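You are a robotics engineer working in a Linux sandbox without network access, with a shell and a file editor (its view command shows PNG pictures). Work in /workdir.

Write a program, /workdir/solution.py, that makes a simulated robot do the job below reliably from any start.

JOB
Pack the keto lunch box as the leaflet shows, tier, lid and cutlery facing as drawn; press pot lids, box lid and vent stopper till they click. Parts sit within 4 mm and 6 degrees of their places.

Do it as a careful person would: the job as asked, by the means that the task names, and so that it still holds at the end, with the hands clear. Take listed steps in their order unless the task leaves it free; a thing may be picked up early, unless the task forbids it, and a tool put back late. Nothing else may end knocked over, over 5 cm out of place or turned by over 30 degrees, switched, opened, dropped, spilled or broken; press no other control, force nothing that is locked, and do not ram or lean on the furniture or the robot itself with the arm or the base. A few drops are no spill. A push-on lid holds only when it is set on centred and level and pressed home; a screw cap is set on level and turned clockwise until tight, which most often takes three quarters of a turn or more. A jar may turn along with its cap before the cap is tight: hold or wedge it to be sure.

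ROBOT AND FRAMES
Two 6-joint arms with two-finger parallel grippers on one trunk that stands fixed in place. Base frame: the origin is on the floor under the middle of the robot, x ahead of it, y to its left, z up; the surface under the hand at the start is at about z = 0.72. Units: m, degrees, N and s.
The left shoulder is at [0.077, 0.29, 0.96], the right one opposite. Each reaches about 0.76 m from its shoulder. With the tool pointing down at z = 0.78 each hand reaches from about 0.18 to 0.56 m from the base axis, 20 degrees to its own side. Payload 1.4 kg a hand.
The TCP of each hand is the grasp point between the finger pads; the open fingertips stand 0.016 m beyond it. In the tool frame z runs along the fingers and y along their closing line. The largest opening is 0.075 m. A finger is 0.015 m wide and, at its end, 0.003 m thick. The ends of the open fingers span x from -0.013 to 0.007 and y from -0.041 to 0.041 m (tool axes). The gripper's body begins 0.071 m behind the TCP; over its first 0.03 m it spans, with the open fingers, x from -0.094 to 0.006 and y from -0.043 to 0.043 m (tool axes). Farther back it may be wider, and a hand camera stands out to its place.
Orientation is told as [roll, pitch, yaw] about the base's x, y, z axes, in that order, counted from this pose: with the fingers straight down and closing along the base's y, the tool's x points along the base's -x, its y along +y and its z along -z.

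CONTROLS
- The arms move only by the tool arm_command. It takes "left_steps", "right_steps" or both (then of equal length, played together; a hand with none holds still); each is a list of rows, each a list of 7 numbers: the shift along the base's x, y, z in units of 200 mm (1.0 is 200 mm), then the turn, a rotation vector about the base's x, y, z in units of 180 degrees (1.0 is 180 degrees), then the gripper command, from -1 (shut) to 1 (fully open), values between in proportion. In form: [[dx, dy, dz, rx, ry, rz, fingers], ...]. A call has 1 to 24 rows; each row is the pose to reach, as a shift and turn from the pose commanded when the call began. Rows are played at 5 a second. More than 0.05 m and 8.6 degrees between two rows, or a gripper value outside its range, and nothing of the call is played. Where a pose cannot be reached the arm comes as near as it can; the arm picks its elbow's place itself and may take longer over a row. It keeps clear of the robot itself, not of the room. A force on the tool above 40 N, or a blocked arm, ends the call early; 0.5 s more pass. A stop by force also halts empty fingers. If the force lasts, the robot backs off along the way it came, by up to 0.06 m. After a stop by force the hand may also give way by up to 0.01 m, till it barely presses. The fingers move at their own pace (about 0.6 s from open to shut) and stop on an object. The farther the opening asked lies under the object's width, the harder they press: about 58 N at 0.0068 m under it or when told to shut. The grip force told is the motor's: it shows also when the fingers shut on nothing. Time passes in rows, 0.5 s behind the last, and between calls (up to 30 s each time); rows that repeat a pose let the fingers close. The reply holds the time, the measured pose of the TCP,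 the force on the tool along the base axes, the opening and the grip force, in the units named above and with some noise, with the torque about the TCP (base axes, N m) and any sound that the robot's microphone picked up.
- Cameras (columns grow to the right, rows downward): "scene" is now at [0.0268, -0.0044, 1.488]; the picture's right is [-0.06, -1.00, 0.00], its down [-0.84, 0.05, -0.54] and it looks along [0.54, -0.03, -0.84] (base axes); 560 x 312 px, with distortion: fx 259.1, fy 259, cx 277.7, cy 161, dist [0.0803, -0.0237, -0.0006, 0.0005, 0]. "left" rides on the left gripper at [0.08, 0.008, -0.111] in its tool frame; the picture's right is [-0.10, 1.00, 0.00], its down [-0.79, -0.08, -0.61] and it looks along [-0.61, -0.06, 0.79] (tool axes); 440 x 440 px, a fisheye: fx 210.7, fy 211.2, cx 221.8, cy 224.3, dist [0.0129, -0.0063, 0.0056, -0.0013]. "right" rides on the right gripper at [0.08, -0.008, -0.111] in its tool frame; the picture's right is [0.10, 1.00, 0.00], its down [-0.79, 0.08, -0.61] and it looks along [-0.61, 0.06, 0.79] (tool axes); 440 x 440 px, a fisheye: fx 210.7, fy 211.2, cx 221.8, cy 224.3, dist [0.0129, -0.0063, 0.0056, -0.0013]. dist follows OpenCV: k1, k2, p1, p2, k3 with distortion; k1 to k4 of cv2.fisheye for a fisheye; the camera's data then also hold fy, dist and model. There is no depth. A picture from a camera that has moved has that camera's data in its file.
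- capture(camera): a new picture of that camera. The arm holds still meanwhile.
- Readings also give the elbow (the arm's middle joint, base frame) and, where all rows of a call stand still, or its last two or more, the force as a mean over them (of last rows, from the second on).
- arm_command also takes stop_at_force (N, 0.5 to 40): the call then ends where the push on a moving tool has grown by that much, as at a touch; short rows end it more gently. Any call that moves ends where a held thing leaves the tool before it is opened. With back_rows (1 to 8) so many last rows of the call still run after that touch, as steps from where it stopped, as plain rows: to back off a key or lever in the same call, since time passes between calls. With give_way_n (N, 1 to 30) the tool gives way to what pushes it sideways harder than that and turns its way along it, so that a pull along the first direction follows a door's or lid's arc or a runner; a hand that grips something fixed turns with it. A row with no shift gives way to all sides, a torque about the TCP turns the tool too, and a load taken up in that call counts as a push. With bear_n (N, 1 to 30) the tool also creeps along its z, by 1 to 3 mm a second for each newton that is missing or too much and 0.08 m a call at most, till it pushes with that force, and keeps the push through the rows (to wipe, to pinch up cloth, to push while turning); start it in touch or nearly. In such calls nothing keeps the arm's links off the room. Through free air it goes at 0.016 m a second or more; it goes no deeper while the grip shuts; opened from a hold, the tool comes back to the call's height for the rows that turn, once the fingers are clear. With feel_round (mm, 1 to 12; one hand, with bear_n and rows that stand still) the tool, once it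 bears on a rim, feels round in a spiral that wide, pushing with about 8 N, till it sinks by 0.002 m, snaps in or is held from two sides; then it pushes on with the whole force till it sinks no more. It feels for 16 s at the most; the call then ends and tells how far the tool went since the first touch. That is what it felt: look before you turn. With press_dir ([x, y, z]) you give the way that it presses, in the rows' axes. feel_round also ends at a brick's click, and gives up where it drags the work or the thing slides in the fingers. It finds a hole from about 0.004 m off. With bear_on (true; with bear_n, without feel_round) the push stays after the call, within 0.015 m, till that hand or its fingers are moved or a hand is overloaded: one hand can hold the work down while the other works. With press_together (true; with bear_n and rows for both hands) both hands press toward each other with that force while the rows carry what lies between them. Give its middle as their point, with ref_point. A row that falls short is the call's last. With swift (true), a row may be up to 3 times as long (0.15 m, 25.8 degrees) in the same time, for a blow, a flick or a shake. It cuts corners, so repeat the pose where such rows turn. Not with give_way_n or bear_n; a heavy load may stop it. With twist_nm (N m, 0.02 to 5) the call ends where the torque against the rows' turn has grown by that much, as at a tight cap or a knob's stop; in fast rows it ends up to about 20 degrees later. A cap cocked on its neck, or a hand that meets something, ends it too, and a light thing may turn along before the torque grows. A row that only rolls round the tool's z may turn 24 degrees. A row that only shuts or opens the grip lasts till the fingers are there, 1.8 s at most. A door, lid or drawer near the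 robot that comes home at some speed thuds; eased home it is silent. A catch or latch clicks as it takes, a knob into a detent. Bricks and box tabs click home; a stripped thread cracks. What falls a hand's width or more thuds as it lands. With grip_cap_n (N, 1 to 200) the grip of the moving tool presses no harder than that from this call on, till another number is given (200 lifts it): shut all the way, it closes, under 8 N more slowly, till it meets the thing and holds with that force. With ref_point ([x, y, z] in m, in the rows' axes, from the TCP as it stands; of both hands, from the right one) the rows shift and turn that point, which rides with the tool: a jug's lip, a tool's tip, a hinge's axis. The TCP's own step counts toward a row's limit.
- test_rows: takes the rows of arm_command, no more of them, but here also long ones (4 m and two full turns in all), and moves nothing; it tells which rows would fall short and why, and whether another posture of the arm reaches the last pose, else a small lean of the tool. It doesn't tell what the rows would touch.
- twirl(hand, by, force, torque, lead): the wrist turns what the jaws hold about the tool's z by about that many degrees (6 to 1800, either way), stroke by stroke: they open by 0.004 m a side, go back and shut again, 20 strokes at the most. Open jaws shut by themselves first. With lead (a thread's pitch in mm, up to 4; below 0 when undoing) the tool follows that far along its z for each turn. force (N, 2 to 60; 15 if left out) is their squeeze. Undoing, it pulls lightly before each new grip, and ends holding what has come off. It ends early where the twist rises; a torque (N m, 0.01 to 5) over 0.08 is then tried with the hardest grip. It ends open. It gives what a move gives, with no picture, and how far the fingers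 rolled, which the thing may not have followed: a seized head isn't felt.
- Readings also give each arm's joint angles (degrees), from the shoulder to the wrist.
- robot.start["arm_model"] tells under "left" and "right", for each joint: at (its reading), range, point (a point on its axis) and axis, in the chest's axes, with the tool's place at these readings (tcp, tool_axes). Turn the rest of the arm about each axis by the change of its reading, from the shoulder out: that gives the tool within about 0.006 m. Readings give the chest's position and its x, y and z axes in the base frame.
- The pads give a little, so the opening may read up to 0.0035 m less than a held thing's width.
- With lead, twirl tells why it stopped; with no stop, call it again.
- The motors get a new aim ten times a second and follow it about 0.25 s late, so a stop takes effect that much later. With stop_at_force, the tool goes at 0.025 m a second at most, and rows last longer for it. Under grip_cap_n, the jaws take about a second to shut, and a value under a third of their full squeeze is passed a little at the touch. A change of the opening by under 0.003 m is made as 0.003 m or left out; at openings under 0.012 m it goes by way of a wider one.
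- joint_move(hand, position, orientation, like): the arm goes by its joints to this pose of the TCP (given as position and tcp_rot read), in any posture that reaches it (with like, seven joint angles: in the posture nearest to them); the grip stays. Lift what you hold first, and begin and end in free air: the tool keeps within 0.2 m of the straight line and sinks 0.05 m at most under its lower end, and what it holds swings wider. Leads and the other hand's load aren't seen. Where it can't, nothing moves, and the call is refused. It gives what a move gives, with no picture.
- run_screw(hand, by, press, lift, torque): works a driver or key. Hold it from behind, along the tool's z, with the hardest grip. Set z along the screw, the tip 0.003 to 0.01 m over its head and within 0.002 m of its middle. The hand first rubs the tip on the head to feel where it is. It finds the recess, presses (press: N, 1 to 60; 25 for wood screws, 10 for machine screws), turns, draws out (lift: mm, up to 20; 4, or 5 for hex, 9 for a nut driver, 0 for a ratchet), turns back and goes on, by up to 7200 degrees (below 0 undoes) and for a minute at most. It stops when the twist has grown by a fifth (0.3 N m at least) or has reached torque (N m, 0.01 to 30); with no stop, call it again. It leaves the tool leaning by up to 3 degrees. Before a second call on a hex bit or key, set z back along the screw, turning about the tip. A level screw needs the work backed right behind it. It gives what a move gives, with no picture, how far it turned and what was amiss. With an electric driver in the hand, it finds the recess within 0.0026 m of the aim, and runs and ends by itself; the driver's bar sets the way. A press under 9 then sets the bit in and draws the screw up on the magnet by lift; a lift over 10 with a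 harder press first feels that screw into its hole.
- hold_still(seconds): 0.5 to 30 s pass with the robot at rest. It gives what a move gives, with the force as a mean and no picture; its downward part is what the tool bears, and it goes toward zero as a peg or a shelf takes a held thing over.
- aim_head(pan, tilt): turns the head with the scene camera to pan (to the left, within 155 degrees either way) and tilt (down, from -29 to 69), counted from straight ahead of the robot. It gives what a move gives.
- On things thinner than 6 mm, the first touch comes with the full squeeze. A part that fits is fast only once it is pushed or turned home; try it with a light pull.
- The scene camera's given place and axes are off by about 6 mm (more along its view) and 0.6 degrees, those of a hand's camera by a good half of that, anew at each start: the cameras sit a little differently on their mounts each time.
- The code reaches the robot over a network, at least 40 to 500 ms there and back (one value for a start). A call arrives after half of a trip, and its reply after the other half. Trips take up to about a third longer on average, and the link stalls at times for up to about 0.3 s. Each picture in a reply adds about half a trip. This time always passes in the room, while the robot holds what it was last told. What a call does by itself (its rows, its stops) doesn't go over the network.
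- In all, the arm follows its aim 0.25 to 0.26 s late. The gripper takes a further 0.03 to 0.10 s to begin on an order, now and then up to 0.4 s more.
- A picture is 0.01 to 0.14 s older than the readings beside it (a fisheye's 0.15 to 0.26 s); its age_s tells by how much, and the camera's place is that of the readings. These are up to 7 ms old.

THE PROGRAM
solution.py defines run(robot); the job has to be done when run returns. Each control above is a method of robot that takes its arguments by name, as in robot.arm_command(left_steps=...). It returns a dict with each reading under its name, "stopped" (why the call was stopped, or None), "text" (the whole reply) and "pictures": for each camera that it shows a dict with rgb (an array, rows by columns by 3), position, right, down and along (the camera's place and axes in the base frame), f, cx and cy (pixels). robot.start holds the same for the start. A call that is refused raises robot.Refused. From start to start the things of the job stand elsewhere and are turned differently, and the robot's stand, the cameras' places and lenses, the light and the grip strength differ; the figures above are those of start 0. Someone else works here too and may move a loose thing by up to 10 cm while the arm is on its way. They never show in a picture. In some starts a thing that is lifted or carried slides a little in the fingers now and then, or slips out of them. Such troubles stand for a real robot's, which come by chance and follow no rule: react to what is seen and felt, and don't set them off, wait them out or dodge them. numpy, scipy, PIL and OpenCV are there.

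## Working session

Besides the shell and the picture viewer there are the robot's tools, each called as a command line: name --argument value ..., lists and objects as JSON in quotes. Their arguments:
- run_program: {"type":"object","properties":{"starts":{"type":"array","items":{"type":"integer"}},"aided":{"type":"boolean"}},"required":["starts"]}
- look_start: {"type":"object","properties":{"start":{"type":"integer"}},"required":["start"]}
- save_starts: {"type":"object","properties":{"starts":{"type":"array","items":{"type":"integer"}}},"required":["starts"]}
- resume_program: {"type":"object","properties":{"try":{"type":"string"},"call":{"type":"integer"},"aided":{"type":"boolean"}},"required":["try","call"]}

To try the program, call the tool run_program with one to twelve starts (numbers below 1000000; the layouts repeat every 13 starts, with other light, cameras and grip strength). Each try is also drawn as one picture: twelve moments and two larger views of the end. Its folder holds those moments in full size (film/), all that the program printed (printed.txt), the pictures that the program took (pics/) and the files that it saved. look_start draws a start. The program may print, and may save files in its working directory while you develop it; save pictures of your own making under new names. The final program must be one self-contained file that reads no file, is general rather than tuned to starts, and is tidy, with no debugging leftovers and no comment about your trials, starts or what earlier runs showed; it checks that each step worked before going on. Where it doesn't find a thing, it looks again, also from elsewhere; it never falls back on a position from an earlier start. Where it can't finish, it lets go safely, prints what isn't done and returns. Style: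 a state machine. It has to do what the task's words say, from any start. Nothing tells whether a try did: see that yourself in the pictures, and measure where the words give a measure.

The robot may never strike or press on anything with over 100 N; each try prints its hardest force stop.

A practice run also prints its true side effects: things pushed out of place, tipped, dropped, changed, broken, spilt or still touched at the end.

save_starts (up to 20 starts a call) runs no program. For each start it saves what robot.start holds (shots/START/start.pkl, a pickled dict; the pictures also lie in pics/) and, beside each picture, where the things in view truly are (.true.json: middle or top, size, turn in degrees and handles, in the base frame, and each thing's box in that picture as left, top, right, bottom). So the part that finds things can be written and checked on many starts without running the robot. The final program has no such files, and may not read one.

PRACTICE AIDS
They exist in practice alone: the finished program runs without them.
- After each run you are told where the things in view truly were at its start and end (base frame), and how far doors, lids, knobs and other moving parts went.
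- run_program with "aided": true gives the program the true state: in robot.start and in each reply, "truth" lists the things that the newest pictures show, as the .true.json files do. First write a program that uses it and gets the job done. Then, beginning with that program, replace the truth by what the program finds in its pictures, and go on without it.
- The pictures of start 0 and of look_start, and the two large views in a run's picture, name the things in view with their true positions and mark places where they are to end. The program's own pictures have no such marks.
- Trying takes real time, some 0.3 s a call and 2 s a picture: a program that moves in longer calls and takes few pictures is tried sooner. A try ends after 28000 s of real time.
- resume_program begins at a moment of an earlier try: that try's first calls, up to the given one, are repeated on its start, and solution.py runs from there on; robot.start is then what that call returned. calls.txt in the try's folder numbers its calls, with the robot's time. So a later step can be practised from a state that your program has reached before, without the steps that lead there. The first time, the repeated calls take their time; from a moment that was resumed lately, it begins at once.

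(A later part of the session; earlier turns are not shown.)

```bash
cd /workdir && wc -l src/*.py && ls dev && cat /tmp/mock.txt | tail -20
```

```text
   96 src/10_geom.py
  184 src/20_shape.py
   76 src/30_parts.py
  144 src/40_picture.py
  192 src/50_belief.py
  267 src/60_arm.py
   48 src/65_steps.py
  155 src/70_eyes.py
  372 src/80_job.py
 1534 total
D1.pkl
D2.pkl
ba.py
ba2.pkl
ba3.py
build.sh
cmp.py
crop.py
ex_dither.py
ex_geo.py
ex_press.py
ex_probe.py
ex_side.py
hook.py
leaf.npy
lg.sh
lib.py
mk.py
mkparts.py
mkviews.py
mock.py
old
opt.py
ov.py
parts_t.txt
probe.pkl
t1.py
t10.py
t11.py
t12.py
t13.py
t14.py
t15.py
t16.py
t17.py
t2.py
t20.py
t3.py
t4.py
t5.py
t6.py
t7.py
t8.py
t9.py
views.pkl
zoom.py
 8  4 pot           r lean  -0 g(   0    0) yaw -123> -54 j6   97>  40 lee 18 lim 5 room 5 load 25 tilt 0
 8  5 egg           r lean  20 g(   0    0) yaw   -3>  -6 j6   -0> -14 lee 27 lim 27 room 2 load 50 tilt 0
8 NO PLAN 6 egg
 8  7 cheese        r lean  28 g(   0    0) yaw   -3> -78 j6    1>  47 lee 106 lim 28 room 0 load 26 tilt 0
 8  8 cheese        r lean  28 g(   0    0) yaw    9>-102 j6   -3>  66 lee 71 lim 25 room 0 load 26 tilt 0
 8  9 pot lid       r lean  20 g(  -0    0) yaw   -9>   6 j6   -1> -10 lee 29 lim 5 room 3 load 26 tilt 0
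 8 10 pot lid       r lean  28 g(   0    0) yaw  -21> -90 j6    3>  97 lee 48 lim 10 room 2 load 26 tilt 0
 8 11 divider       r lean   8 g(   0   -0) yaw   90>  -0 j6  -50> -13 lee 12 lim 6 room 5 load 26 tilt 0
 8 12 divider       r lean  24 g( -25    0) yaw   90>  -0 j6  -53> -29 lee 11 lim 4 room 11 load 26 tilt 0
 8 13 tier          l lean   8 g(   0   76) yaw   -1> -90 j6    2> -46 at [274.  40.] lee 145 lim 6 room 20 load 39 tilt 0
 8 13 tier          r lean   4 g(   0   76) yaw   90>  90 j6  -38>-102 lee 117 lim 5 room 9 load 26 tilt 0
 8 14 almond cup    r lean   4 g(   0    0) yaw   -3> -54 j6  -30>  43 lee 61 lim 1 room 11 load 25 tilt 0
 8 15 olive cup     r lean  20 g(  -0   -0) yaw  -27> -18 j6   -2>  -5 lee 32 lim 2 room 10 load 25 tilt 0
 8 16 blueberry cup r lean  36 g(   0   -0) yaw  -27> -78 j6    1>  45 lee 69 lim 0 room 10 load 25 tilt 0
 8 17 lid           l lean   8 g(   0    0) yaw   -1> -90 j6  -11> -37 at [274.  40.] lee 89 lim 0 room 50 load 50 tilt 0
 8 17 lid           r lean  -0 g(   0    0) yaw   90>  90 j6  -29>-103 lee 87 lim 5 room 18 load 26 tilt 0
 8 18 stopper       r lean   4 g(   0    0) yaw   24> -42 j6   -2>   2 lee 101 lim 7 room 1 load 34 tilt 0
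 8 19 spoon         r lean  -0 g( -12    0) yaw   90>  90 j6  -55> -98 lee 143 lim 12 room 1 load 34 tilt 0
 8 20 fork          r lean  -0 g( -12    0) yaw   90>  90 j6  -40>-102 lee 98 lim 0 room 1 load 28 tilt 0
8 calls 564 pics 200 rows 5748 cpu 135
```

```bash
cd /workdir && cat src/10_geom.py src/20_shape.py src/30_parts.py
```

```text
"""Packs the keto lunch box.

Every part is a model whose edges are fitted to the pictures. One Kalman filter holds the parts' poses and the
errors of the arms and cameras. A state machine takes the parts in the leaflet's order, and checks each step.
"""
from types import SimpleNamespace

import cv2
import numpy as np
from scipy.linalg import block_diag
from scipy.spatial import ConvexHull
from scipy.spatial.transform import Rotation

MM = 0.001
DEG = np.pi / 180
X, Y, Z = np.eye(3)
TABLE = 0.72


# ---------------------------------------------------------------- poses

def rot(vector):
    """Rotation matrix of a rotation vector."""
    return cv2.Rodrigues(np.asarray(vector, float))[0]


def rotvec(matrix):
    return Rotation.from_matrix(matrix[:3, :3]).as_rotvec()


def pose(position=(0, 0, 0), rotation=None, yaw=0.0):
    T = np.eye(4)
    T[:3, :3] = rot(Z * yaw * DEG) if rotation is None else rotation
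    T[:3, 3] = position
    return T


def inv(T):
    return pose(-T[:3, :3].T @ T[:3, 3], T[:3, :3].T)


def apply(T, points):
    return np.asarray(points, float) @ T[:3, :3].T + T[:3, 3]


def twist(d):
    """The pose of a small shift d[:3] and turn d[3:]."""
    return pose(d[:3], rot(d[3:]))


def untwist(T):
    return np.r_[T[:3, 3], rotvec(T)]


def adjoint(T):
    R = T[:3, :3]
    return np.block([[R, np.cross(T[:3, 3], R.T).T], [0 * R, R]])


def shifted(T, shift):
    return pose(T[:3, 3] + shift, T[:3, :3])


def yaw_of(T):
    return np.arctan2(T[1, 0], T[0, 0]) / DEG


def tilt_of(T):
    return np.arccos(np.clip(T[2, 2], -1, 1)) / DEG


def wrap(angle, period=360):
    return (angle + period / 2) % period - period / 2


def norm(v):
    return np.linalg.norm(v, axis=-1)


def unit(v):
    return v / (norm(v)[..., None] + 1e-12)


def dot(a, b):
    return (a * b).sum(-1)


def tool(yaw, lean=0.0, roll=0.0):
    """Tool axes with the fingers down, their tips leaning by `lean` toward the heading `yaw`."""
    turn = Rotation.from_euler("xyz", [roll, -lean, yaw], degrees=True).as_matrix()
    return turn @ np.diag([-1.0, 1.0, -1.0])


def spread(flat, height=0.0, tilt=0.0, yaw=0.0):
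    """Standard deviations of a pose, from millimetres and degrees."""
    return np.array([flat * MM, flat * MM, height * MM, tilt * DEG, tilt * DEG, yaw * DEG])
# ---------------------------------------------------------------- shapes

COLOURS = dict(  # hue, saturation and its spread, brightness beside that of the table
    teal=(179, 0.60, 0.13, 0.60), yellow=(53, 0.66, 0.12, 1.25), lime=(73, 0.57, 0.10, 0.90),
    orange=(26, 0.66, 0.08, 1.25), red=(0, 0.74, 0.08, 1.00), blue=(205, 0.54, 0.10, 1.20),
    egg=(28, 0.47, 0.05, 0.95), wood=(37, 0.34, 0.05, 0.95), white=(32, 0.11, 0.06, 1.10),
    grey=(0, 0.00, 0.06, 0.52), black=(0, 0.00, 0.06, 0.30), purple=(295, 0.45, 0.13, 0.48),
    pink=(349, 0.50, 0.09, 0.75), ochre=(47, 0.62, 0.14, 0.62))
COLOURS = {name: np.array([np.cos(hue * DEG), np.sin(hue * DEG), saturation, width, np.log(180 * brightness)])
           for name, (hue, saturation, width, brightness) in COLOURS.items()}


def tones(rgb, colour):
    """By how many spreads pixels differ from a colour in saturation, hue and brightness."""
    (r, g, b), (cos, sin, saturation, width, usual) = np.moveaxis(rgb, -1, 0), np.moveaxis(colour, -1, 0)
    top = rgb.max(-1) + 8
    u, v = (r - (g + b) / 2) / top, 0.866 * (g - b) / top
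    return np.stack([(u * cos + v * sin - saturation) / width, (v * cos - u * sin) / 0.06,
                     (np.log(top) - usual) / 0.3], -1)


class Shape:
    """A thing's edges, for fitting it to pictures, and its convex solids. It is built in millimetres."""

    def __init__(self, colour, step=5, period=180):
        self.colour = self.paint = COLOURS[colour]
        self.step, self.period = step, period  # the period is the turn after which it looks the same; 0 if round
        self.edges = np.zeros((0, 19))  # point, tangent, the two faces' normals, radius, inner, colour
        self.rounds = np.zeros((0, 4))  # radius, height and normal of a turned surface
        self.solids = []
        self.corners = np.zeros((0, 3))

    def painted(self, colour):
        self.paint = COLOURS[colour]
        return self

    def add(self, points, tangent, first, second, radius=0.0, inner=False):
        columns = points * MM, tangent, first, second, [radius * MM, inner], self.paint
        self.edges = np.vstack([self.edges, np.hstack([v + np.zeros((len(points), 1)) for v in columns])])
        return self

    def steps(self, length):
        count = max(1, int(round(length / self.step)))
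        return (np.arange(count) + 0.5) / count

    def line(self, a, b, first, second, **kind):
        a, b = np.array(a, float), np.array(b, float)
        return self.add(a + self.steps(norm(b - a))[:, None] * (b - a), unit(b - a), first, second, **kind)

    def solid(self, points):
        points = np.asarray(points, float) * MM
        planes = np.unique(ConvexHull(points).equations.round(6), axis=0)
        middle = (points.min(0) + points.max(0)) / 2
        self.solids.append((planes, middle, norm(points - middle).max()))
        self.corners = np.vstack([self.corners, points])
        self.low, self.high = self.corners.min(0), self.corners.max(0)
        self.middle, self.reach = (self.low + self.high) / 2, norm(self.high - self.low) / 2
        self.small = self.reach < 0.07
        return self

    def outline(self, sx, sy, corner):
        """Points and outward normals round a rectangle with rounded corners."""
        points, normals = [], []
        for k in range(4):
            out, along = rot(Z * k * np.pi / 2).T[:2]
            a, b = ((sx, sy) if k % 2 == 0 else (sy, sx)) / np.array(2.0) - corner
            for t in self.steps(2 * b) if b > 0.5 else ():
                points.append(out * (a + corner) + along * b * (2 * t - 1))
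                normals.append(out)
            for t in self.steps(corner * np.pi / 2) * np.pi / 2 if corner > 1 else ():
                normals.append(out * np.cos(t) + along * np.sin(t))
                points.append(out * a + along * b + corner * normals[-1])
        return np.array(points), np.array(normals)

    def loop(self, sx, sy, corner, z, at=(0, 0), up=1, out=1, radius=0.0, slope=0.0, **kind):
        """The edge between a level face (looking up or down) and a wall (looking out or in)."""
        points, normals = self.outline(sx, sy, corner)
        wall = unit(out * normals + slope * Z)
        points = points + [*at, z] - radius * (wall + up * Z)
        return self.add(points, np.cross(Z, normals), up * Z, wall, radius, **kind)

    def ring(self, r, z, **kind):
        return self.loop(2 * r, 2 * r, r, z, **kind)

    def posts(self, sx, sy, corner, z0, z1, at=(0, 0), **kind):
        for i in (-1, 1):
            for j in (-1, 1):
                foot = at[0] + i * (sx / 2 - corner), at[1] + j * (sy / 2 - corner)
                self.line([*foot, z0], [*foot, z1], i * X, j * Y, radius=corner, **kind)
        return self

    def slab(self, sx, sy, z0, z1, at=(0, 0), cut=0.0):
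        plan = [(i * (sx / 2 - a), j * (sy / 2 - b)) for i in (-1, 1) for j in (-1, 1) for a, b in ((0, cut), (cut, 0))]
        return self.solid([(at[0] + x, at[1] + y, z) for x, y in plan for z in (z0, z1)])

    def block(self, sx, sy, z0, z1, at=(0, 0), corner=0.0, bevel=0.0, foot=True, inner=False):
        self.loop(sx, sy, corner, z1, at, radius=bevel, inner=inner)
        if foot:
            self.loop(sx, sy, corner, z0, at, up=-1, radius=bevel, inner=inner)
        if not inner:
            self.posts(sx, sy, corner, z0 + bevel, z1 - bevel, at)
        return self.slab(sx, sy, z0, z1, at, cut=0.6 * corner)

    def collar(self, bore, r, z0, z1, at, **kind):
        for out, size in (-1, bore), (1, r):
            self.ring(size, z1, at=at, out=out, **kind).ring(size, z0, at=at, out=out, up=-1, **kind)
        return self

    def plate(self, half, z0, z1):
        """A flat piece whose outline is the given line and its mirror image."""
        for side in (-1, 1):
            for (x0, y0), (x1, y1) in zip(half, half[1:]):
                wall = unit(np.array([y0 - y1, side * (x1 - x0), 0]))
                for z, up in (z0, -Z), (z1, Z):
                    self.line([x0, side * y0, z], [x1, side * y1, z], up, wall)
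        return self.solid([(x, side * y, z) for x, y in half for side in (-1, 1) for z in (z0, z1)])

    def tub(self, sx, sy, corner, wall, z0, floor, z1, bevel):
        self.loop(sx, sy, corner, z1, radius=bevel).loop(sx, sy, corner, z0, up=-1, radius=bevel)
        self.posts(sx, sy, corner, z0, z1)
        for side in (-1, 1):
            self.slab(wall, sy - corner, z0, z1, (side * (sx - wall) / 2, 0))
            self.slab(sx - corner, wall, z0, z1, (0, side * (sy - wall) / 2))
        return self.slab(sx, sy, z0, floor, cut=0.6 * corner)

    def turned(self, profile):
        """A surface of revolution through the (radius, height) pairs, from the foot up."""
        profile = np.array(profile, float)
        for a, b in zip(profile, profile[1:]):
            normal = unit(np.array([b[1] - a[1], a[0] - b[0]]))
            rows = [np.r_[(a + t * (b - a)) * MM, normal] for t in self.steps(norm(b - a))]
            self.rounds = np.vstack([self.rounds, rows])
        rough = profile[::max(1, len(profile) // 6)].tolist() + profile[-1:].tolist()
        angles = np.arange(12) * np.pi / 6
        return self.solid([(r * np.cos(t), r * np.sin(t), z) for r, z in rough for t in angles])

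    def cone(self, r0, r1, z0, z1, bevel=0.0):
        slope = (r0 - r1) / (z1 - z0)
        self.ring(r1, z1, slope=slope, radius=bevel).ring(r0, z0, up=-1, slope=slope, radius=bevel)
        return self.turned([(r0, z0 + bevel), (r1, z1 - bevel)])

    def contour(self, eye):
        """Points and tangents of all edges, the way out of the thing at each (or to the lit side, at an inner
        edge), its colour, whether it is an inner edge, and whether it shows from `eye`."""
        E = self.edges
        point, tangent, first, second, radius = E[:, :3], E[:, 3:6], E[:, 6:9], E[:, 9:12], E[:, 12:13]
        view = eye - point
        view -= dot(view, tangent)[:, None] * tangent
        faces = np.c_[dot(view, first), dot(view, second)] > radius
        rim = faces[:, 0] != faces[:, 1]
        across = np.cross(tangent, unit(view))
        across *= np.sign(dot(across, first + second))[:, None]
        out = np.where(rim[:, None], unit(across + view * radius / dot(view, view)[:, None]), unit(first + second))
        inner = E[:, 13] > 0
        across *= np.where(inner & (first[:, 2] * dot(across, second) > 0), -1, 1)[:, None]
        found = [(point + radius * out, tangent, across, E[:, 14:], inner, rim | (faces.all(1) & inner))]
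        r, z, nr, nz = self.rounds.T
        cosine = (nr * r + nz * (z - eye[2])) / (nr * np.hypot(*eye[:2]) + 1e-12)
        for side in (-1, 1) if len(r) else ():
            angle = np.arctan2(eye[1], eye[0]) + side * np.arccos(np.clip(cosine, -1, 1))
            c, s = np.cos(angle), np.sin(angle)
            point, normal = np.c_[r * c, r * s, z], np.c_[nr * c, nr * s, nz]
            found.append((point, unit(np.cross(normal, eye - point)), normal, np.tile(self.colour, (len(r), 1)),
                          r < 0, abs(cosine) < 1))
        return [np.concatenate(column) for column in zip(*found)]

    def hides(self, eye, points, margin=0.0):
        """Which of the points lie behind this shape, grown by `margin`."""
        hidden = np.zeros(len(points), bool)
        rays = points - eye
        lengths = dot(rays, rays)
        for planes, middle, reach in self.solids:
            nearest = np.clip(rays @ (middle - eye) / lengths, 0, 1)[:, None] * rays + eye - middle
            near = np.flatnonzero((dot(nearest, nearest) < (reach + max(0, 2 * margin)) ** 2) & ~hidden)
            if len(near):
                rate = rays[near] @ planes[:, :3].T
                when = (margin - planes[:, 3] - planes[:, :3] @ eye) / np.where(abs(rate) < 1e-12, 1e-12, rate)
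                enter = np.where(rate <= -1e-12, when, 0).max(1)
                hidden[near] = enter < np.where(rate > -1e-12, when, 1).min(1).clip(max=1)
        return hidden

    def gap(self, points):
        """How far the nearest of the points stays off this shape, or a little less."""
        return min((points @ planes[:, :3].T + planes[:, 3]).max(1).min() for planes, _, _ in self.solids)
# ---------------------------------------------------------------- the parts

def finger_shape(side):
    shape = Shape("black", 3)
    inner = np.array([(4.9, -1, 13.3), (-7.4, -1.1, 8.4), (-37.6, 0.9, -22.6), (-50, 2, -35)]) * [1, side, 1]
    outer = np.array([(7.3, 1.6, 14), (6.8, 6.7, -12.6), (7.1, 14.6, -32.6), (7.2, 21.3, -48.6)]) * [1, side, 1]
    for i in range(3):
        shape.line(inner[i], inner[i + 1], -side * Y, unit(Z - X))
        shape.line(outer[i], outer[i + 1], X, unit(side * Y + 0.4 * Z))
    shape.line(inner[0], outer[0], X, Z)
    knuckle = [(-27, 0, -12.6), (-27, side * 4, -12.6), (7, 0, -12.6), outer[1]]
    shape.solid([inner[0], inner[1], outer[0]] + knuckle)
    return shape.solid(knuckle + [outer[3]] + [(x, side * y, -70) for x in (7, -80) for y in (2, 23)])


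def box_shape():
    shape = Shape("teal", period=360).tub(245.5, 155.5, 10.5, 3, 0, 4, 71.6, 0.9)
    shape.loop(239.4, 150, 7.3, 71.6, out=-1, inner=True)
    for side in (-1, 1):
        shape.collar(20.5, 24.5, 4, 9, (-80.2, 35.6 * side), inner=True)
    shape.painted("white")
    for side in (-1, 1):
        shape.line([-31, -78, 35.1 + 10.5 * side], [31, -78, 35.1 + 10.5 * side], -Y, Y + 1e-3 * side * Z)
    return shape


def tier_shape():
    shape = Shape("white", period=360).tub(246, 156, 10.7, 3, 4, 7.8, 48, 0.9)
    for x, colour in (-78, "purple"), (0, "pink"), (78, "yellow"):
        shape.painted(colour).collar(20, 24.8, 7.8, 12, (x, 0))
    return shape


def lid_shape():
    shape = Shape("teal", period=360).block(246, 155.8, 6, 8.6, corner=11, bevel=0.7)
    shape.block(58.6, 12, 8.6, 27.4, inner=True).collar(6.6, 10.7, 8.6, 15.1, (96, 0), inner=True)
    shape.slab(20, 20, 8.6, 15.1, (96, 0), cut=6)
    for y in (-46, 46):
        for side in (-1, 1):
            shape.block(2.3, 13.2, 8.6, 20, (69 * side, y), inner=True)
            for x in (-52, 8):
                shape.block(5.3, 2.8, 8.6, 22, (x, y + 8.3 * side), inner=True)
    return shape


def cradle_shape():
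    shape = Shape("yellow", 4).block(66, 136, 0, 12, bevel=0.5).block(39, 5, 12, 48, bevel=0.5, foot=False)
    return shape.ring(16.4, 12, at=(0, -36), out=-1).ring(16.4, 12, at=(0, 36), out=-1)


def egg_shape():
    t = np.linspace(0.25, np.pi, 30)
    return Shape("egg", 3, 0).turned(np.c_[21.5 * np.sin(t), 24.4 - np.cos(t) * np.where(t < np.pi / 2, 23.6, 31.2)])


def cutlery_shape(colour, head, z0, z1):
    return Shape(colour, 3, 360).plate([(-64.4, 0), (-64.4, 5.2), (21, 5.2)], 1, 7.4).plate(head, z0, z1)


def cup_shape(colour):
    return Shape(colour, 3, 0).cone(18, 26, 0, 28, 0.9)


BOWL = np.linspace(0.4, np.pi, 16)
SHAPES = {
    "box": box_shape(), "lid": lid_shape(), "tier": tier_shape(), "cradle": cradle_shape(),
    "ice pack": Shape("blue", 4).block(50, 135, 0, 18, corner=6, bevel=5),
    "divider": Shape("lime", 4).block(148, 3, 0, 54, bevel=1.4).block(34, 3, 54, 60, bevel=1.4, foot=False),
    "fork": cutlery_shape("lime", [(19, 5), (32, 12.2), (65, 10.8)], 4.5, 4.5 + 0.5),
    "spoon": cutlery_shape("orange", np.c_[42.7 - 22.4 * np.cos(BOWL), 14.5 * np.sin(BOWL)], 6.6, 6.6 + 0.5),
    "pot": Shape("white", 3, 0).cone(19.9, 22, 0, 40, 0.2),
    "pot lid": Shape("orange", 3, 0).cone(24.6, 24.6, 0, 10, 0.5),
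    "egg": egg_shape(),
    "cheese": Shape("red", 3, 0).cone(22, 22, 0, 18.2, 3.6),
    "olive cup": cup_shape("pink"), "almond cup": cup_shape("purple"), "blueberry cup": cup_shape("ochre"),
    "stopper": Shape("yellow", 2, 0).cone(10.7, 10.7, 6.8, 17.2, 0.8).slab(10, 10, 0, 6.8, cut=3)}
```

```bash
cd /workdir && cat src/40_picture.py src/50_belief.py
```

```text
# ---------------------------------------------------------------- pictures

class Picture:
    def __init__(self, data, light=1.0):
        self.fisheye = data["model"] == "fisheye"
        self.focal = np.array([data["f"], data["fy"]], float)
        self.centre = np.array([data["cx"], data["cy"]], float)
        self.dist = np.array(data["dist"], float)
        u, _, v = np.linalg.svd(np.array([data["right"], data["down"], data["along"]]).T)
        self.camera = pose(data["position"], u @ v)
        self.rgb = np.asarray(data["rgb"], np.float32) / np.float32(light)

    def project(self, points):
        """Pixels of points given in the camera's frame."""
        k = self.dist
        if self.fisheye:
            r = np.hypot(points[..., 0], points[..., 1])[..., None] + 1e-12
            t = np.arctan2(r, points[..., 2:]).clip(max=1.4)
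            flat = points[..., :2] / r * t * (1 + t**2 * (k[0] + t**2 * (k[1] + t**2 * (k[2] + t**2 * k[3]))))
        else:
            flat = (points[..., :2] / points[..., 2:].clip(min=1e-3)).clip(-1.6, 1.6)
            r2 = dot(flat, flat)[..., None]
            flat = (flat * (1 + r2 * (k[0] + r2 * (k[1] + r2 * k[4])) + 2 * (flat @ k[[3, 2]])[..., None])
                    + r2 * k[[3, 2]])
        return flat * self.focal + self.centre

    def slopes(self, points):
        pixels = self.project(points)
        return pixels, np.stack([self.project(points + 1e-5 * axis) - pixels for axis in (X, Y, Z)], -1) * 1e5

    def shows(self, pixels):
        """Whether pixels lie in the picture and, in a hand's picture, off the gripper's body."""
        inside = ((pixels > 3) & (pixels < np.array(self.rgb.shape[1::-1]) - 4)).all(-1)
        if self.fisheye:
            inside &= (norm(pixels - 220) < 222) & (pixels[..., 1] < 400)
            inside &= (pixels[..., 1] < 280) | (abs(pixels[..., 0] - 222) > 130)
        return inside

    def sample(self, pixels):
        pixels = pixels.astype(np.float32)
        return cv2.remap(self.rgb, pixels[..., 0], pixels[..., 1], cv2.INTER_CUBIC,
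                         borderMode=cv2.BORDER_REPLICATE).clip(0)

    def table_light(self):
        """How bright the table is, beside its usual brightness."""
        points = apply(inv(self.camera), np.mgrid[0.25:0.7:60j, -0.6:0.55:150j, TABLE:TABLE:1j].reshape(3, -1).T)
        pixels = self.project(points)
        rgb = self.sample(pixels[None, self.shows(pixels) & (points[:, 2] > 0)])
        return np.percentile(rgb.max(-1)[norm(tones(rgb, COLOURS["wood"])[..., :2]) < 2.5], 70) / 185

    def edges_near(self, rim, shaded, reach):
        """The five offsets along each of a rim's normals that look most like the edge of a thing of that colour,
        with scores. In the hand's shade any edge counts a little."""
        offsets = np.arange(-reach - 3, reach + 3.1, 0.5)
        lines = rim.pixel[:, None] + offsets[:, None] * rim.normal[:, None]
        aside = (rim.normal[:, ::-1] * [1, -1])[:, None]
        rgb = (self.sample(lines - 1.2 * aside) + self.sample(lines) + self.sample(lines + 1.2 * aside)) / 3
        step = norm(rgb[:, 7:-5] + rgb[:, 8:-4] - rgb[:, 5:-7] - rgb[:, 4:-8]) / 3
        bright = rgb.sum(-1) + 3
        contrast = step / (0.02 * bright[:, 6:-6] + 4)
        unlike = norm(tones(rgb, rim.colour[:, None]))
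        within, beyond = unlike[:, 2:-10], unlike[:, 10:-2]
        own = 1 / (1 + (within / 3) ** 4)
        lit = bright[:, 8:-4] > bright[:, 4:-8]
        gate = np.where(rim.inner[:, None], 0.5 * lit * own / (1 + (beyond / 3) ** 4),
                        own * (0.1 + np.clip((beyond - within) / 1.5, -0.1, 0.9)))
        gate = np.maximum(gate, 0.25 * (shaded & ~rim.inner)[:, None])
        a, b, c = step[:, :-2], step[:, 1:-1], step[:, 2:]
        score = ((b >= a) & (b > c)) * (gate * contrast**2 / (0.25 + contrast**2))[:, 1:-1]
        bleed = 0.5 * (bright[:, 3:-11] - bright[:, 11:-3]) / (bright[:, 3:-11] + bright[:, 11:-3])
        bleed -= 0.13 * ~rim.inner[:, None]
        place = offsets[7:-7] + 0.25 * ((c - a) / (2 * b - a - c + 1e-6)).clip(-1, 1) - bleed
        best = np.argsort(-score, axis=1)[:, :5]
        return np.take_along_axis(place, best, 1), np.take_along_axis(score, best, 1)

    def outlines(self, shapes, placings, wanted):
        """The unhidden edge points of the wanted shapes, which stand at the given poses in the camera's frame,
        and how each moves in the picture as its shape moves."""
        rows = []
        for i in wanted:
            T = placings[i]
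            point, tangent, out, colour, inner, shows = shapes[i].contour(inv(T)[:3, 3])
            seen = apply(T, point)
            keep = np.flatnonzero(shows & self.shows(self.project(seen)) & (seen[:, 2] > 0.02))
            pixels, slopes = self.slopes(seen[keep])
            slopes = slopes @ T[:3, :3]
            normal = unit(np.einsum("nij,nj->ni", slopes, tangent[keep])[:, ::-1] * [1, -1])
            gain = np.einsum("ni,nij->nj", normal, slopes)
            side = np.where(dot(gain, out[keep]) < 0, -1, 1)[:, None]
            probe = seen[keep] - 2 * MM * unit(seen[keep]) + 0.7 * MM * out[keep] @ T[:3, :3].T
            rows.append((np.full(len(keep), i), keep, probe, pixels, normal * side, colour[keep], inner[keep],
                         side * np.c_[gain, np.cross(point[keep], gain)]))
        columns = [np.concatenate(column) for column in zip(*rows)]
        free = np.ones(len(columns[0]), bool)
        for i, (shape, T) in enumerate(zip(shapes, placings)):
            margin = np.where(i in wanted, -0.3 * MM, 2 * MM)
            free[free] = ~shape.hides(inv(T)[:3, 3], apply(inv(T), columns[2][free]), margin)
        names = "owner", "number", "point", "pixel", "normal", "colour", "inner", "gain"
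        return SimpleNamespace(**{name: column[free] for name, column in zip(names, columns)})

    def search(self, eye, shape, floor, area):
        """Scores and poses, best first, at which an upright shape's outline parts its colour from other colours."""
        step = np.clip(shape.reach / 12, 2.5 * MM, 10 * MM)
        spots = np.mgrid[area[0]:area[1]:step, area[2]:area[3]:step].reshape(2, -1).T
        spots = np.c_[spots, np.full(len(spots), floor)]
        seen = apply(inv(eye), spots + shape.middle[2] * Z)
        pixels = self.project(seen)
        keep = self.shows(pixels) & (seen[:, 2] > 0.05) & (norm(seen) < (0.4 if shape.small else 2))
        if not keep.any():
            return []
        spots, pixels, seen = spots[keep], pixels[keep], seen[keep]
        tone = tones(cv2.GaussianBlur(self.rgb, (3, 3), 0.5), shape.colour).astype(np.float32)
        width = np.median(shape.high - shape.low) * self.focal[0] / np.median(norm(seen))
        cover = cv2.blur((norm(tone) < 3.5).astype(np.float32), (int(width) + 2,) * 2)
        keep = cover[tuple(pixels[:, ::-1].astype(int).T)] > 0.1 + 3 * shape.reach
        spots, pixels = spots[keep], pixels[keep]
        tiles = np.floor(spots[:, :2] / 0.08) @ [1000, 1]
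        turns = max(1, int(shape.period * DEG * shape.reach / (2 * step)))
        best, yaws = np.zeros(len(spots)), np.zeros(len(spots))
        for tile in np.unique(tiles):
            members = np.flatnonzero(tiles == tile)
            for yaw in np.arange(turns) * shape.period / turns:
                T = inv(eye) @ pose(spots[members].mean(0), yaw=yaw)
                rim = self.outlines([shape], [T], [0])
                keep = ~rim.inner & (rim.colour == shape.colour).all(1)
                keep &= ~shape.hides(inv(T)[:3, 3], apply(inv(T), 3 * rim.point), -0.3 * MM)
                keep = np.flatnonzero(keep)[::max(1, keep.sum() // 40)]
                if len(keep) < 8:
                    continue
                inset = max(1.4, 0.7 * step * self.focal[0] / norm(T[:3, 3])) * rim.normal[keep]
                at = pixels[members, None] + rim.pixel[keep] - self.project(apply(T, shape.middle[2] * Z))
                inside, outside = (cv2.remap(tone, (at + k * inset).astype(np.float32), None, cv2.INTER_LINEAR)
                                   for k in (-1, 1.3))
                own = np.median(inside, 1)[:, None]
                parted = np.clip((norm(outside - own) - norm(inside - own)) / 2, -0.3, 1) * (norm(inside) < 4.5)
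                score = parted.mean(1) / (1 + (norm(own[:, 0]) / 5) ** 2)
                yaws[members[score > best[members]]] = yaw
                best[members] = np.maximum(best[members], score)
        found = []
        while len(found) < 8 and len(best) and best.max() > 0.2:
            i = best.argmax()
            found.append((best[i], pose(spots[i], yaw=yaws[i])))
            best[norm(spots - spots[i]) < 0.03] = 0
        return found
# ---------------------------------------------------------------- belief

PINCH = np.array([2, 0, 10]) * MM  # the point between the fingertips, in the tool's frame
COMPASS = np.array([np.cos(np.arange(8) * np.pi / 8), np.sin(np.arange(8) * np.pi / 8)])


class Frame:
    """An uncertain pose that rides on another frame, or on the room."""

    def __init__(self, belief, parent, local, sigmas):
        self.belief, self.parent, self.local = belief, parent, local
        self.index = slice(len(belief.cov), len(belief.cov) + len(sigmas))
        belief.cov = block_diag(belief.cov, np.diag(np.square(sigmas)))
        belief.frames.append(self)

    @property
    def pose(self):
        return self.parent.pose @ self.local if self.parent else self.local

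    @property
    def position(self):
        return self.pose[:3, 3]

    def rides(self, other):
        return self is other or (self.parent is not None and self.parent.rides(other))

    def jacobian(self):
        J = self.parent.jacobian() if self.parent else np.zeros((6, len(self.belief.cov)))
        J[:, self.index] = adjoint(self.pose)
        return J

    def jacobian_from(self, other):
        return adjoint(inv(self.pose)) @ (self.jacobian() - (other.jacobian() if other else 0))

    def doubt(self, other=None):
        """Standard deviations of this pose as seen from another frame."""
        J = self.jacobian_from(other)
        return np.sqrt(dot(J @ self.belief.cov, J).clip(0))

    def correct(self, step):
        self.local = self.local @ twist(step)

    def loosen(self, variance):
        self.belief.cov[self.index, self.index] += variance

    def forget(self, keep=0.0):
        self.belief.cov[self.index] *= keep
        self.belief.cov[:, self.index] *= keep

    def put(self, parent, local, sigmas):
        self.parent, self.local = parent, local
        self.forget()
        self.loosen(np.diag(np.square(sigmas)))

    def assume(self, local, sigmas, about=np.eye(4)):
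        """Takes in that the frame's pose on its parent is about this one; the sigmas count at the pose `about`."""
        back, weight = adjoint(inv(about)), np.diag(np.square(1 / sigmas))
        miss = back @ untwist(inv(self.local) @ local)
        self.belief.update(back @ self.jacobian_from(self.parent), weight, weight @ miss)

    def hang(self, parent):
        """Lets the frame ride on another from now on."""
        change = np.eye(len(self.belief.cov))
        change[self.index] = self.jacobian_from(parent)
        self.belief.cov = change @ self.belief.cov @ change.T
        self.parent, self.local = parent, inv(parent.pose) @ self.pose if parent else self.pose


class Thing(Frame):
    def __init__(self, belief, name, shape):
        super().__init__(belief, None, np.eye(4), np.zeros(6))
        self.name, self.shape = name, shape
        self.known, self.packed, self.held, self.strikes = False, False, False, 0
        self.shown = 0  # its outline's points in the last picture
        self.match = 0.0  # the share of them that fitted, on its worst sides
        self.support = 0.0  # how many of all its edge points fitted
        self.freedom = self.variance(4, 0.3, 0.2, 3)  # how it may move by itself

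    @property
    def seen(self):
        return self.shown >= 10 and self.match > 0.35

    def variance(self, flat, height=0.0, tilt=0.0, yaw=0.0):
        """The variance of a move about the thing's middle, given in millimetres and degrees."""
        turns = np.array([1, 1, self.shape.period > 0]) * min(1, 0.08 / self.shape.reach)
        root = adjoint(pose(self.shape.middle)) * spread(flat, height, tilt, yaw) * np.r_[1, 1, 1, turns]
        return root @ root.T

    def lift(self, place):
        """How high the highest point of the thing's foot stands over a place."""
        foot = self.shape.corners * [1, 1, 0]
        return (apply(self.pose, foot)[:, 2] - apply(place, foot)[:, 2]).max()

    def error(self, place):
        """How far the thing is off a place on its parent, as a share of the 4 mm and 6 degrees allowed."""
        off = inv(place) @ self.local
        turn = wrap(yaw_of(off), self.shape.period) if self.shape.period else 0
        shift = norm(apply(off, self.shape.middle) - self.shape.middle)
        return max(shift / (4 * MM), np.hypot(tilt_of(off), turn) / 6)

    def settle(self, height):
        """Takes in that the thing, once let go, has most likely come to rest level at that height."""
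        level = pose([*apply(self.local, self.shape.middle[2] / 2 * Z)[:2], height], yaw=yaw_of(self.local))
        drop = untwist(inv(level) @ self.local)
        self.local = level
        self.loosen(self.variance(0.8, 0.5, 0.7, 0.7) + np.outer(drop, drop) / 4)
        self.freedom = self.variance(3, 2.5, 4, 3)

    def clamp(self, arm, grasp):
        """Takes in that the fingers have centred the thing, which can now slip only along their pads."""
        across = grasp[:3, 1]
        pinch = pose(apply(grasp, PINCH), np.array([np.cross(across, Z), across, Z]).T)
        free, keyed = 1e3, self.shape.period > 0
        self.hang(arm)
        self.loosen(self.variance(0.7, 0.2, 0.5, 2))
        root = adjoint(pinch) * [0, 3 * MM, 0, 4 * DEG * keyed, 0, 4 * DEG * keyed]
        self.loosen(root @ root.T)
        self.assume(inv(grasp), np.array([free, 0.4 * MM, free, 0.6 * DEG, free, 0.4 * DEG if keyed else free]), pinch)
        root = adjoint(pinch) * [3 * MM, 0.3 * MM, 3 * MM, 0.4 * DEG, 4 * DEG, 0.4 * DEG]
        self.held, self.freedom = True, root @ root.T

    def unclamp(self, base):
        self.hang(base)
        self.held, self.freedom = False, self.variance(4, 0.3, 0.2, 3)


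class Belief:
    """One Gaussian over the errors of all frames."""

    def __init__(self):
        self.frames, self.cov = [], np.zeros((0, 0))

    def update(self, slopes, weight, pull):
        """Takes in a measurement of `slopes @ errors`, given in information form."""
        shared = self.cov @ slopes.T
        gain = shared @ np.linalg.inv(np.eye(len(pull)) + weight @ slopes @ shared)
        step = gain @ pull
        for frame in self.frames:
            frame.correct(step[frame.index])
        self.cov = self.cov - gain @ weight @ shared.T
        self.cov = (self.cov + self.cov.T) / 2

    def fit(self, picture, camera, things, blockers):
        """Fits the things to the picture's edges, from coarse to fine. Gives what the edges tell about their poses
        in the camera's frame, the edges' mean log likelihood, and how unlikely those poses were."""
        shapes = [thing.shape for thing in things + blockers]
        believed = [inv(camera.pose) @ thing.pose for thing in things + blockers]
        slopes = np.vstack([thing.jacobian_from(camera) for thing in things])
        blur = np.concatenate([spread(1.5, 2.5, 1, 1) * (0.05 + norm(T[:3, 3])) for T in believed[:len(things)]])
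        prior = slopes @ self.cov @ slopes.T + np.diag(blur**2)
        change = np.zeros((len(things), 6))
        for thing in things:
            thing.shown, thing.match, thing.support = 0, 0.0, 0.0
        for widths in ((1.4, 1.0, 0.7, 0.5), (0.4, 0.28, 0.2), (0.1, 0.05, 0.0)):
            placings = [T @ twist(d) for T, d in zip(believed, change)] + believed[len(things):]
            rim = picture.outlines(shapes, placings, range(len(things)))
            if len(rim.owner) < 10:
                return None
            gain = np.zeros((len(rim.owner), len(things), 6))
            gain[np.arange(len(gain)), rim.owner] = rim.gain
            gain = gain.reshape(len(gain), -1)
            doubt = np.sqrt(dot(gain @ prior, gain))
            reach = int(np.clip(2.5 * widths[0] * np.percentile(doubt, 98) + 3, 4, 30))
            places, scores = picture.edges_near(rim, np.array([thing.held for thing in things])[rim.owner], reach)
            places = places + (gain @ change.ravel())[:, None]
            for width in np.repeat(widths, 2):
                sigma = np.hypot(width * doubt, 0.9)
                bell = np.exp(-0.5 * ((places - (gain @ change.ravel())[:, None]) / sigma[:, None]) ** 2)
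                near = scores * bell
                share = near.sum(1) / (near.sum(1) + 0.08)
                weighted = gain.T * (0.6 * share / sigma**2)
                weight, pull = weighted @ gain, weighted @ (dot(near, places) / (near.sum(1) + 1e-9))
                change = np.linalg.solve(np.eye(len(pull)) + prior @ weight, prior @ pull).reshape(-1, 6)
        for i, thing in enumerate(things):
            own = (rim.owner == i) & ~rim.inner
            thing.shown, thing.support = own.sum(), share[rim.owner == i].sum()
            facing = (rim.normal[own] @ COMPASS) ** 4
            thing.match = ((share[own] @ facing + 2 * share[own].sum() / max(1, own.sum())) / (facing.sum(0) + 2)).min()
        trusted = np.repeat([thing.seen for thing in things], 6)
        weight = weight * np.outer(trusted, trusted)
        soften = np.linalg.inv(np.eye(len(weight)) + weight * blur**2)
        likeness = np.log(0.1 + (bell * scores / (scores + 0.08)).max(1)).mean()
        surprise = (change.ravel() @ np.linalg.solve(prior, change.ravel())
                    + np.linalg.slogdet(np.eye(len(weight)) + prior @ soften @ weight)[1]) / 2
        return SimpleNamespace(slopes=slopes, weight=soften @ weight, pull=soften @ (pull * trusted), rim=rim,
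                               likeness=likeness, surprise=surprise, share=share, change=change.ravel())

    def observe(self, picture, camera, things, blockers):
        """Corrects all frames by the things that fit the picture."""
        fit = things and self.fit(picture, camera, things, blockers)
        if fit:
            self.update(fit.slopes, fit.weight, fit.pull)
```

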